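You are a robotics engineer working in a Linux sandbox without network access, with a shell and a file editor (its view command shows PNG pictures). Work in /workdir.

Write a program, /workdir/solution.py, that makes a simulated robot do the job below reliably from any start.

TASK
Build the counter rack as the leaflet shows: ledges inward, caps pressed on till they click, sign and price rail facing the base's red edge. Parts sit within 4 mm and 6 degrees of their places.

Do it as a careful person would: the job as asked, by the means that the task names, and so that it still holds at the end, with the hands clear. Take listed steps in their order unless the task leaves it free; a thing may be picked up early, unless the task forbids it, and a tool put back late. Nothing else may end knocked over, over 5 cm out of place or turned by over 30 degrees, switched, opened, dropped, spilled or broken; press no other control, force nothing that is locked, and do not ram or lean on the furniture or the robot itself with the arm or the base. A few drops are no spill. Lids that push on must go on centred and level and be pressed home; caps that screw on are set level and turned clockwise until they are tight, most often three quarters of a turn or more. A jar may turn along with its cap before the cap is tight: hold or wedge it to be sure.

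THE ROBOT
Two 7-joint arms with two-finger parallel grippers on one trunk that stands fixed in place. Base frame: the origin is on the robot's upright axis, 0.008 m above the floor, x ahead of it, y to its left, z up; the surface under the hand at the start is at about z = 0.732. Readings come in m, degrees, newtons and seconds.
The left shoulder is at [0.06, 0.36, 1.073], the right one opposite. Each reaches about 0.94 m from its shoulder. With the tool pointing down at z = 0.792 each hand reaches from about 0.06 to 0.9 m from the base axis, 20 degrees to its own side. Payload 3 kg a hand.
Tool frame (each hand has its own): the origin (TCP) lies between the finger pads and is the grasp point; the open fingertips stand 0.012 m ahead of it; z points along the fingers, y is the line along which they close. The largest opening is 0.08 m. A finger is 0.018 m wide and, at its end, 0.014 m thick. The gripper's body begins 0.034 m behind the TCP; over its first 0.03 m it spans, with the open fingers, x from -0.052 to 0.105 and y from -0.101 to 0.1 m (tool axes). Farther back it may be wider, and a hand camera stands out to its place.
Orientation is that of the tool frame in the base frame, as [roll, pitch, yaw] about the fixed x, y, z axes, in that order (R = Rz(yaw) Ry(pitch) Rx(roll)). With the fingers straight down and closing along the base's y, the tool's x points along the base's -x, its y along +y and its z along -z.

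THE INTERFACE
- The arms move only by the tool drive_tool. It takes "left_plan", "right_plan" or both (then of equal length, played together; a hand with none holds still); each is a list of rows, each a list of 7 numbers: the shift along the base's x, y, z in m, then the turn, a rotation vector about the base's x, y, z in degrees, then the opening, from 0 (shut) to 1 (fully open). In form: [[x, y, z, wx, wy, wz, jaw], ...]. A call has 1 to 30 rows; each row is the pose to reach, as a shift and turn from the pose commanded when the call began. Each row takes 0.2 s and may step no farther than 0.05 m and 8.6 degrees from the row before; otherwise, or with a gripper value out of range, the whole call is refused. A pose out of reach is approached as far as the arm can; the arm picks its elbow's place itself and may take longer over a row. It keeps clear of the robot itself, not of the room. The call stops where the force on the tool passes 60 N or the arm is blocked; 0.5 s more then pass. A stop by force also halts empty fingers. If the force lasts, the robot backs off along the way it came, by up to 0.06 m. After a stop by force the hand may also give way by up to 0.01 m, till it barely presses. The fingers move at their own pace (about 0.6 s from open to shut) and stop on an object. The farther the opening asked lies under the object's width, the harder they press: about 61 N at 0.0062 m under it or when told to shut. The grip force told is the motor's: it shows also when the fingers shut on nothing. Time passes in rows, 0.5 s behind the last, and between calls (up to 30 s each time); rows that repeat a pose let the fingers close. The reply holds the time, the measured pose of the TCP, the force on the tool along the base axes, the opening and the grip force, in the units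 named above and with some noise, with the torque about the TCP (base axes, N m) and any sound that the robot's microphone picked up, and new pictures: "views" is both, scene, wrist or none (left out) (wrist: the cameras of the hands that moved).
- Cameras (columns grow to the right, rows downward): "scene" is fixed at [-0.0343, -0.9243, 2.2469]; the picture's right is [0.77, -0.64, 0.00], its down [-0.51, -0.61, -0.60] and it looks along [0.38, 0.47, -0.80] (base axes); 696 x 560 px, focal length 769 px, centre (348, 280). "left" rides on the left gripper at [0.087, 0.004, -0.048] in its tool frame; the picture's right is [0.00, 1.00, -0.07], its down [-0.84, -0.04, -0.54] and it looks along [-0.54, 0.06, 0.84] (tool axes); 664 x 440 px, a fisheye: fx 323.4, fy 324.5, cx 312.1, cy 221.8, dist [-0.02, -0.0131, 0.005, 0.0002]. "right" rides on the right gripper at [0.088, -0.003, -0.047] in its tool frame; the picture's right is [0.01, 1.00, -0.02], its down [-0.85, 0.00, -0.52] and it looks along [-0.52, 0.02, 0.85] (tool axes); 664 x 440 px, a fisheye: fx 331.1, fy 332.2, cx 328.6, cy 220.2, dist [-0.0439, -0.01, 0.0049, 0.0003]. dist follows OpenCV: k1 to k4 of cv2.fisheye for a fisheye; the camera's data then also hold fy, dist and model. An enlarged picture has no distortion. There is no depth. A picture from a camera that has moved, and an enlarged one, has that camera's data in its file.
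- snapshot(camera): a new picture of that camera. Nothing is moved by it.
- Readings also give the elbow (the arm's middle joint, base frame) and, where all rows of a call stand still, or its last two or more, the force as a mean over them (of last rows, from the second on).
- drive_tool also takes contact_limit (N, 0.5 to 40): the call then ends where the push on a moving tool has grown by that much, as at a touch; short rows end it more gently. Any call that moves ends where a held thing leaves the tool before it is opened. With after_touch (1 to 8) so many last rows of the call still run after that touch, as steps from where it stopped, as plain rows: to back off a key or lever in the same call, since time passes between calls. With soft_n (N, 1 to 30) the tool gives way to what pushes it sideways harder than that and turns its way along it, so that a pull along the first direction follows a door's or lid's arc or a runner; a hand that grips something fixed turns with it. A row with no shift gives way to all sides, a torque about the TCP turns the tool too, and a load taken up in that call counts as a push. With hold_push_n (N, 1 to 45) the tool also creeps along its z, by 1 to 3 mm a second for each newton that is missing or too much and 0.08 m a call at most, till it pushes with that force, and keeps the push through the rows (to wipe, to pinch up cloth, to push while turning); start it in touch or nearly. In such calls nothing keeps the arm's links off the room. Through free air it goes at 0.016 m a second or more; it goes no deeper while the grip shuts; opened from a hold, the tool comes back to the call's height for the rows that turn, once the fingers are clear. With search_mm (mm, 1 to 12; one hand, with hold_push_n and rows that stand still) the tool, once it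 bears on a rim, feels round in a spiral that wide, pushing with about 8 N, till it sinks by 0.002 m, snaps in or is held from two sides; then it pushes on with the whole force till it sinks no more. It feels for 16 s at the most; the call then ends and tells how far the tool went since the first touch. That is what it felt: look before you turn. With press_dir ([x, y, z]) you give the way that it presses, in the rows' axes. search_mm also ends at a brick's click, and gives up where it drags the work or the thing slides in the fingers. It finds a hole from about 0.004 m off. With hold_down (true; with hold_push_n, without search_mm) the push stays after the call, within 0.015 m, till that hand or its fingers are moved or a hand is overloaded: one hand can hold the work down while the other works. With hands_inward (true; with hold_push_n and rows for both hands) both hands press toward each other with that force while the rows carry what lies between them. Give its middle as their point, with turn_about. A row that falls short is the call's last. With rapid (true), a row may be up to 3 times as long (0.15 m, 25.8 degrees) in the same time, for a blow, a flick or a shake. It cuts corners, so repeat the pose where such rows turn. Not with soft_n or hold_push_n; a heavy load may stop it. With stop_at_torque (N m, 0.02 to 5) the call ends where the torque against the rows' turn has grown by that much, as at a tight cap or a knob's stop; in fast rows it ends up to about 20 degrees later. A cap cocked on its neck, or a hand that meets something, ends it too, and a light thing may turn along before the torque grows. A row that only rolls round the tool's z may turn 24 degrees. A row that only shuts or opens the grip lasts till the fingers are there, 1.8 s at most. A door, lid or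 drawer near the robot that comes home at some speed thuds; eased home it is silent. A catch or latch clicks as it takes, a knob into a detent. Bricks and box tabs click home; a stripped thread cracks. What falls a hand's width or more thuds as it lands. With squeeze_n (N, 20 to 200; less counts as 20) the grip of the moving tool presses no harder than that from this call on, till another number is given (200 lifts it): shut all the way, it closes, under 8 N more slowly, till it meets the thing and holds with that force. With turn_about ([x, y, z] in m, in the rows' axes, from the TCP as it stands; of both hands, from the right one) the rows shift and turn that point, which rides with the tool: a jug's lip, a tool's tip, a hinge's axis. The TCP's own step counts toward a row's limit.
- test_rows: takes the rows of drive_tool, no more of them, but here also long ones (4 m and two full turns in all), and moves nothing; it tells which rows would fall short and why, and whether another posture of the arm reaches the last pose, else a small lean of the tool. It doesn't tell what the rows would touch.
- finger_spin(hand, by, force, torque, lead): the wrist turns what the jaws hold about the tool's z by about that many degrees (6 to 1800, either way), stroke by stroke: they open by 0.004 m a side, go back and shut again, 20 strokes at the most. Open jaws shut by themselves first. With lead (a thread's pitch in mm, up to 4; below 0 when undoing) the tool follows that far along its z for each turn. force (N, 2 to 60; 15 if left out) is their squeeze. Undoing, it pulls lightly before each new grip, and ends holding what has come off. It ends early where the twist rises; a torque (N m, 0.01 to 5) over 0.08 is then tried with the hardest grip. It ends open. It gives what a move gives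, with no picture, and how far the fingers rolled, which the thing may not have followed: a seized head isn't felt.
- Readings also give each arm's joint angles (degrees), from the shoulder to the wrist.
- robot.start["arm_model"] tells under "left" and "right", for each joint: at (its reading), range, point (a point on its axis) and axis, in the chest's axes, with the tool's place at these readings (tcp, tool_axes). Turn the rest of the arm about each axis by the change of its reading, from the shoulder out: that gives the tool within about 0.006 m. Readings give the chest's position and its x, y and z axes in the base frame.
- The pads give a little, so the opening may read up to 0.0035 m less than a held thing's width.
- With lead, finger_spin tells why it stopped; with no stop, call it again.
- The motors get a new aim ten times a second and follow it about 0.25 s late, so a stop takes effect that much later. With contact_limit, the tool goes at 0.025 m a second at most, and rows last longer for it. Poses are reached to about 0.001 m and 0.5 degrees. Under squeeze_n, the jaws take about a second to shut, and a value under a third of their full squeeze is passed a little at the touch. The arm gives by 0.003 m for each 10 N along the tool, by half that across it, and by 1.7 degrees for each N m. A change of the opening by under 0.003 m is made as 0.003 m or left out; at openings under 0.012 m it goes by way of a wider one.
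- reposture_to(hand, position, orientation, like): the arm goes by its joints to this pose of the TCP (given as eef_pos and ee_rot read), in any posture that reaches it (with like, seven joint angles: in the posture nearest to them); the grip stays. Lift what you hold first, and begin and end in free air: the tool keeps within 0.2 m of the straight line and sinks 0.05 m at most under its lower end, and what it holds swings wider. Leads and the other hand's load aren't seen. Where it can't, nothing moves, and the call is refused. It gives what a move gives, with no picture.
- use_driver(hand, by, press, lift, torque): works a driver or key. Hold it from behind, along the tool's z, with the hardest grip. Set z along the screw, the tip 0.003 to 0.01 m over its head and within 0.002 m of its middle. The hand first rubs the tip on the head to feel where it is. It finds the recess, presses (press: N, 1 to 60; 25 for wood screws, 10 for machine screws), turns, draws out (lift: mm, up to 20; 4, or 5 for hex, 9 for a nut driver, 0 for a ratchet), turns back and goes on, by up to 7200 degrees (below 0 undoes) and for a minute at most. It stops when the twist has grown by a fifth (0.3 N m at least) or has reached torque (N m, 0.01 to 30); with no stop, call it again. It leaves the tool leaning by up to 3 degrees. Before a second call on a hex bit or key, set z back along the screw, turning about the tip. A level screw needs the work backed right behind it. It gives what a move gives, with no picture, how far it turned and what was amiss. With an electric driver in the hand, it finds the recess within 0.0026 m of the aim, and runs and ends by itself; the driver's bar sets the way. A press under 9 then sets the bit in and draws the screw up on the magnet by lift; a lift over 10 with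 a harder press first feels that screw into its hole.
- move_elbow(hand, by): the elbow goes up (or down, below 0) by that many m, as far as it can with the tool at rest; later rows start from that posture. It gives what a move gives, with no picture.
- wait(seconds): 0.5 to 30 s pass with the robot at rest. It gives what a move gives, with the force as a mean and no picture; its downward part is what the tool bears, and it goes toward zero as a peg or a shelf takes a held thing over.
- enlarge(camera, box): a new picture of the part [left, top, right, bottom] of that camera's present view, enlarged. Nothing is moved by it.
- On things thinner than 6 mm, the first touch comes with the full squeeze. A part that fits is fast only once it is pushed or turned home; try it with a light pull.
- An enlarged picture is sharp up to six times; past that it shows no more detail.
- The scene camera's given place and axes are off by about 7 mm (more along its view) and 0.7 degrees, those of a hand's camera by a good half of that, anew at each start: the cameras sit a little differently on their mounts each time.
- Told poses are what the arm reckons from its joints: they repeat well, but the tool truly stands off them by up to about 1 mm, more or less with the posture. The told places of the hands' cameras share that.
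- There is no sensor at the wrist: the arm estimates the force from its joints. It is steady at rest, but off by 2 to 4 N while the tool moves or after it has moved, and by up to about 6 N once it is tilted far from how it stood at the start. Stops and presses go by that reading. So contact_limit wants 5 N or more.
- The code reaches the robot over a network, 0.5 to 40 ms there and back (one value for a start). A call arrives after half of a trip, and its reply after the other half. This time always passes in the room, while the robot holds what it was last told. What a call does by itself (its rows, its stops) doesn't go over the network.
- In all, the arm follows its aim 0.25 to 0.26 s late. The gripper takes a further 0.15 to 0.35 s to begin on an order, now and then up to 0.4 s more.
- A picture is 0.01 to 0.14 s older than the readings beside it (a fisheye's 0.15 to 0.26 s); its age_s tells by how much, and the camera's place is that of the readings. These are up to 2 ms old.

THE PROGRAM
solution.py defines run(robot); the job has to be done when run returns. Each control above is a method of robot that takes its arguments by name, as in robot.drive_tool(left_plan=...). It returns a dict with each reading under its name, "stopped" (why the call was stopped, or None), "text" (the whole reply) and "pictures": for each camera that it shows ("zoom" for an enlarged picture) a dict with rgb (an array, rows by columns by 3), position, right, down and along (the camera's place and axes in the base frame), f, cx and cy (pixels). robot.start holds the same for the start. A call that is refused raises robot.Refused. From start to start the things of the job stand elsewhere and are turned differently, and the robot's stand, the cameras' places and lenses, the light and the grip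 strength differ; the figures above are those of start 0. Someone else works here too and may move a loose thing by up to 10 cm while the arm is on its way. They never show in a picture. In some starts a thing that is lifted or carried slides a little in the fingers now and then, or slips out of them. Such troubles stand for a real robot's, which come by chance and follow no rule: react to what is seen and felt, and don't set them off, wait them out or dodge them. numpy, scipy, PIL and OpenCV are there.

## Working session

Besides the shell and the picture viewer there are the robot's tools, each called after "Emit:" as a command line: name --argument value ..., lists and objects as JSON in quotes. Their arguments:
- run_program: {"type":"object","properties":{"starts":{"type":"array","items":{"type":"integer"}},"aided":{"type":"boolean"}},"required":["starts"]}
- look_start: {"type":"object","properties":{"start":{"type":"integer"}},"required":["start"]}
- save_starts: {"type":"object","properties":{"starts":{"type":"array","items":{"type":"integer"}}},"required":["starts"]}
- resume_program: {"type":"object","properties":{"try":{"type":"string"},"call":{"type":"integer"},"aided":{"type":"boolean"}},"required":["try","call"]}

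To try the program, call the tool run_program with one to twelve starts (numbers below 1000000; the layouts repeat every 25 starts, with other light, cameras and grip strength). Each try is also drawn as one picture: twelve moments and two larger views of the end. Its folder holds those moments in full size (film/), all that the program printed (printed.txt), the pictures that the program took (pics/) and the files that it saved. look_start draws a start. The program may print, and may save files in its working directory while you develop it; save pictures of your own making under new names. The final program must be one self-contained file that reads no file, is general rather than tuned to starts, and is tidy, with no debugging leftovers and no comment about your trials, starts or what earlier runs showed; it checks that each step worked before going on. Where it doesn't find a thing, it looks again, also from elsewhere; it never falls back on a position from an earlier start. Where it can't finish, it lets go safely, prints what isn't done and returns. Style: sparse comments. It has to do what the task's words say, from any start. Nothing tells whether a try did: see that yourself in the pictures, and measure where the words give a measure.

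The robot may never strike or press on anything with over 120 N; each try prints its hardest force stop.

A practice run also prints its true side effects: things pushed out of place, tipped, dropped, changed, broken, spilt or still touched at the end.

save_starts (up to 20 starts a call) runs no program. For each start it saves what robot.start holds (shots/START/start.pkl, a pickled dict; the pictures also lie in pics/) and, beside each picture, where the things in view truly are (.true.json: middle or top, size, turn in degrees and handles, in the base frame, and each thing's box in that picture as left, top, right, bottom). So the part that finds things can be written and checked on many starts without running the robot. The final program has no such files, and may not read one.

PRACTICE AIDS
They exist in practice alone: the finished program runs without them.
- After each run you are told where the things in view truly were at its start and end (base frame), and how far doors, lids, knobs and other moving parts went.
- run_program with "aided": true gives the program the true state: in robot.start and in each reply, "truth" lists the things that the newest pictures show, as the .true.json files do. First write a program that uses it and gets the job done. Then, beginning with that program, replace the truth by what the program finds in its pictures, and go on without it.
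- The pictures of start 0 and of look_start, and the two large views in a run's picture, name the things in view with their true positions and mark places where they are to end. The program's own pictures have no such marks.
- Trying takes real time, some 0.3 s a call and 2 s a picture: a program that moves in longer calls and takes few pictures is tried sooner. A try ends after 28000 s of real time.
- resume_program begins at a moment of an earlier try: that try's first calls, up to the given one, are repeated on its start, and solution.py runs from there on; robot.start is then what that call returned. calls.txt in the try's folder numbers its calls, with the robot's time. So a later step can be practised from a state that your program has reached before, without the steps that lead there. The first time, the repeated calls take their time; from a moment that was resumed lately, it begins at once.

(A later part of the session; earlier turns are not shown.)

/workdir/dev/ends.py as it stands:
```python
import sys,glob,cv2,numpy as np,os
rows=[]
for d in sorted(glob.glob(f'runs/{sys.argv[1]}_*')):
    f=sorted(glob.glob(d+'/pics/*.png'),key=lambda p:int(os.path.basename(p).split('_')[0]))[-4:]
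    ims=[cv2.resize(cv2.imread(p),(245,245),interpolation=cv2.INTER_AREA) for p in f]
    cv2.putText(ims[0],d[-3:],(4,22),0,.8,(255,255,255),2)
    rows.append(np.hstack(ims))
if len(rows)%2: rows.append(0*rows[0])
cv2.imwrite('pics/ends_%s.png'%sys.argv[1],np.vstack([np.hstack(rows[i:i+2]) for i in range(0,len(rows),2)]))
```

```bash
cd /workdir && python3 dev/ends.py 067 && cat runs/06[67]_*/printed.txt | sort | uniq -c | sort -rn; grep -l slipped runs/06[67]_*/printed.txt | wc -l; cmp solution.py runs/067_start388/solution.py && cmp solution.py runs/066_start375/solution.py && echo same; python3 - <<'E'
import glob,cv2,numpy as np,os
f=sorted(glob.glob('/workdir/runs/067_start385/pics/*.png'),key=lambda p:int(os.path.basename(p).split('_')[0]))[-4:]
ims=[cv2.resize(cv2.imread(p),(664,664)) for p in f]
cv2.imwrite('/workdir/pics/m1.png',np.vstack([np.hstack(ims[:2]),np.hstack(ims[2:])]))
E
```

```text
     14 The rack is built.
      5 Setback: a long beam slipped out of the fingers
      3 Setback: a price rail stands otherwise than it seemed
      2 Setback: a long beam stands otherwise than it seemed
      2 Setback: a cap slipped out of the fingers
      1 Setback: the price rail does not sit right
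      1 Setback: the lower left beam does not lie in the fingers as planned
      1 Setback: the cap 4 does not go in
      1 Setback: the cap 1 jams
      1 Setback: a sign slipped out of the fingers
      1 Setback: a short beam slipped out of the fingers
      1 Setback: a price rail is not where it was
      1 Setback: a post slipped out of the fingers
      1 Setback: a long beam is not where it was
      1 Setback: a cap is not where it was
      1 Setback: a board slipped out of the fingers
      1 Setback: a base is not where it was
7
same
```

View /workdir/pics/ends_067.png

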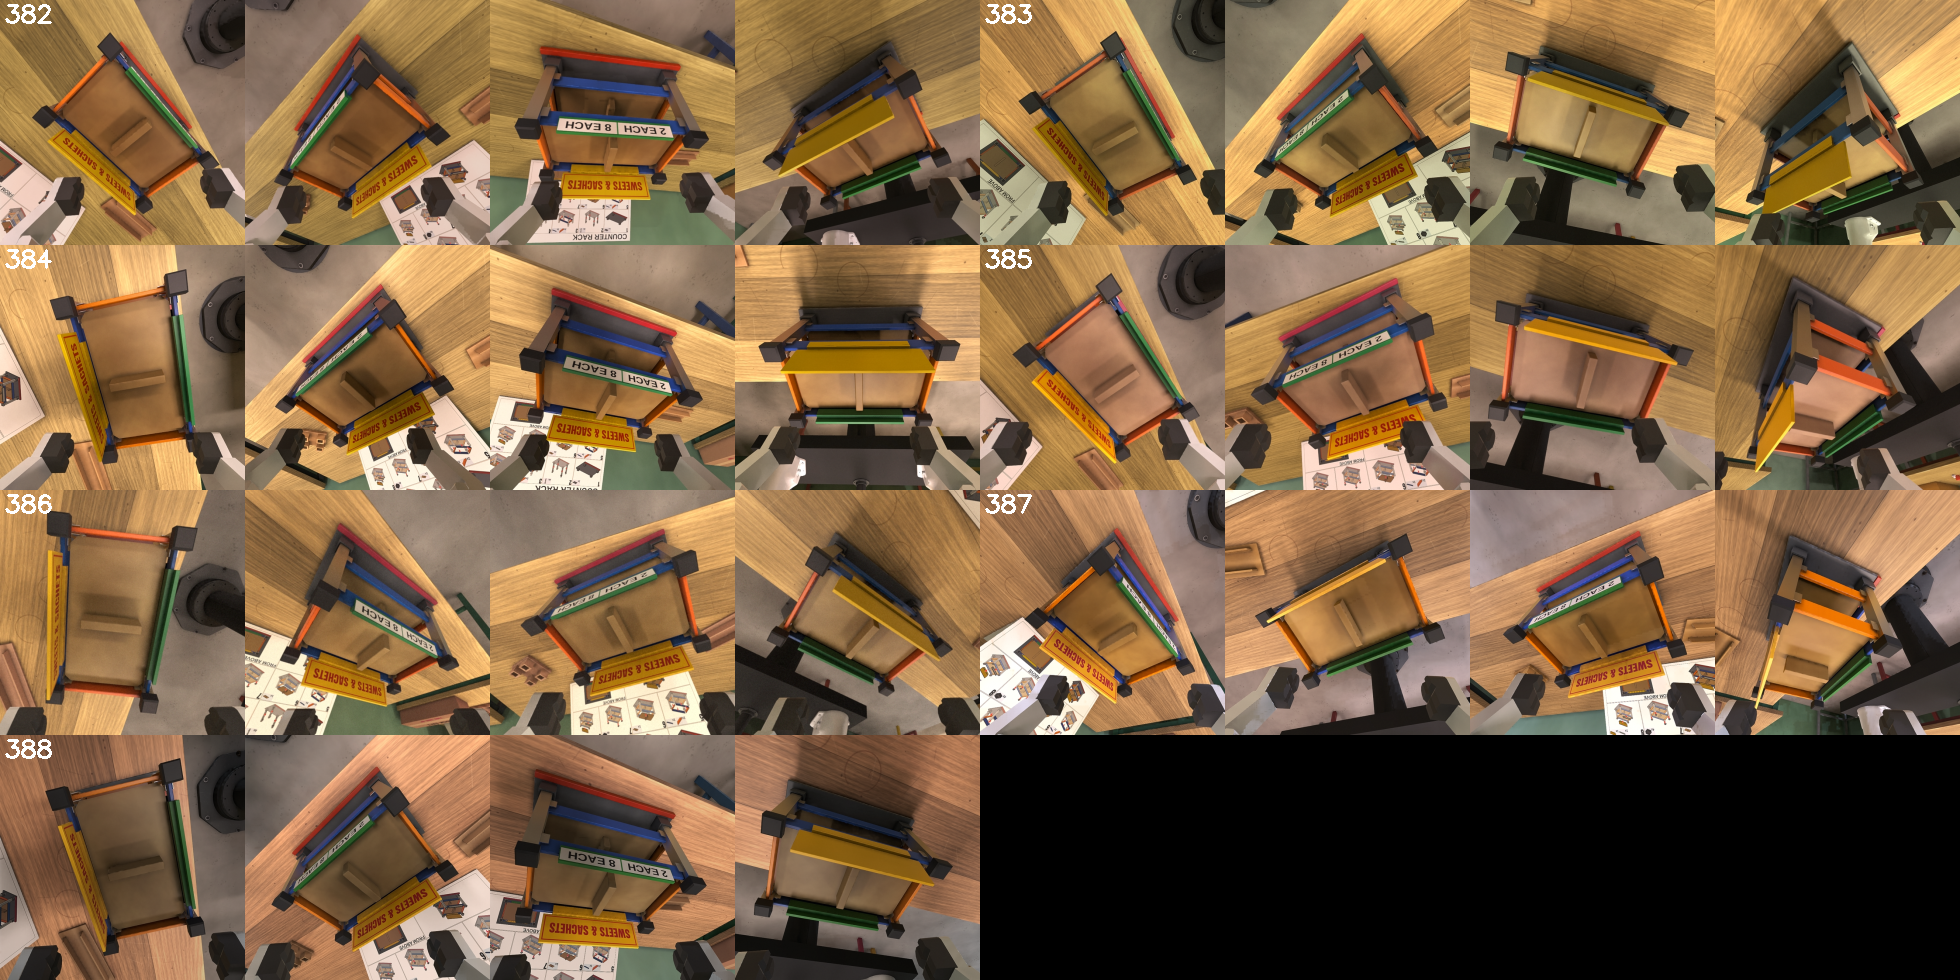

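View /workdir/pics/m1.png

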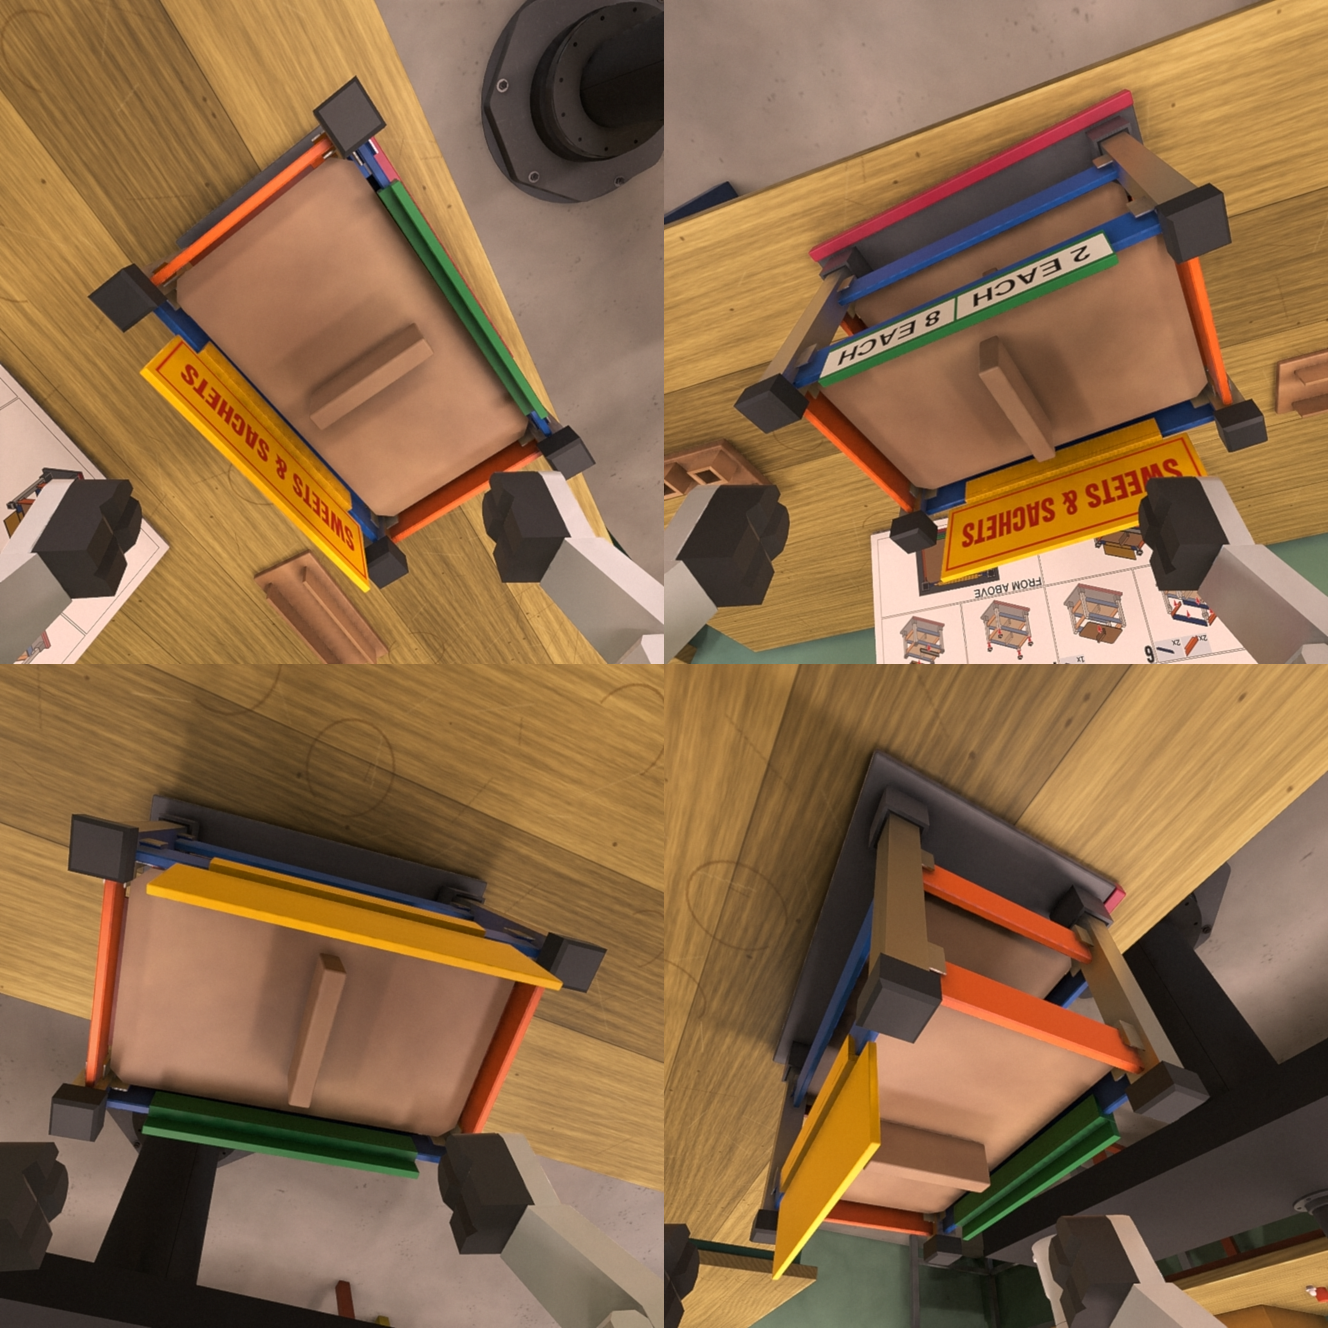

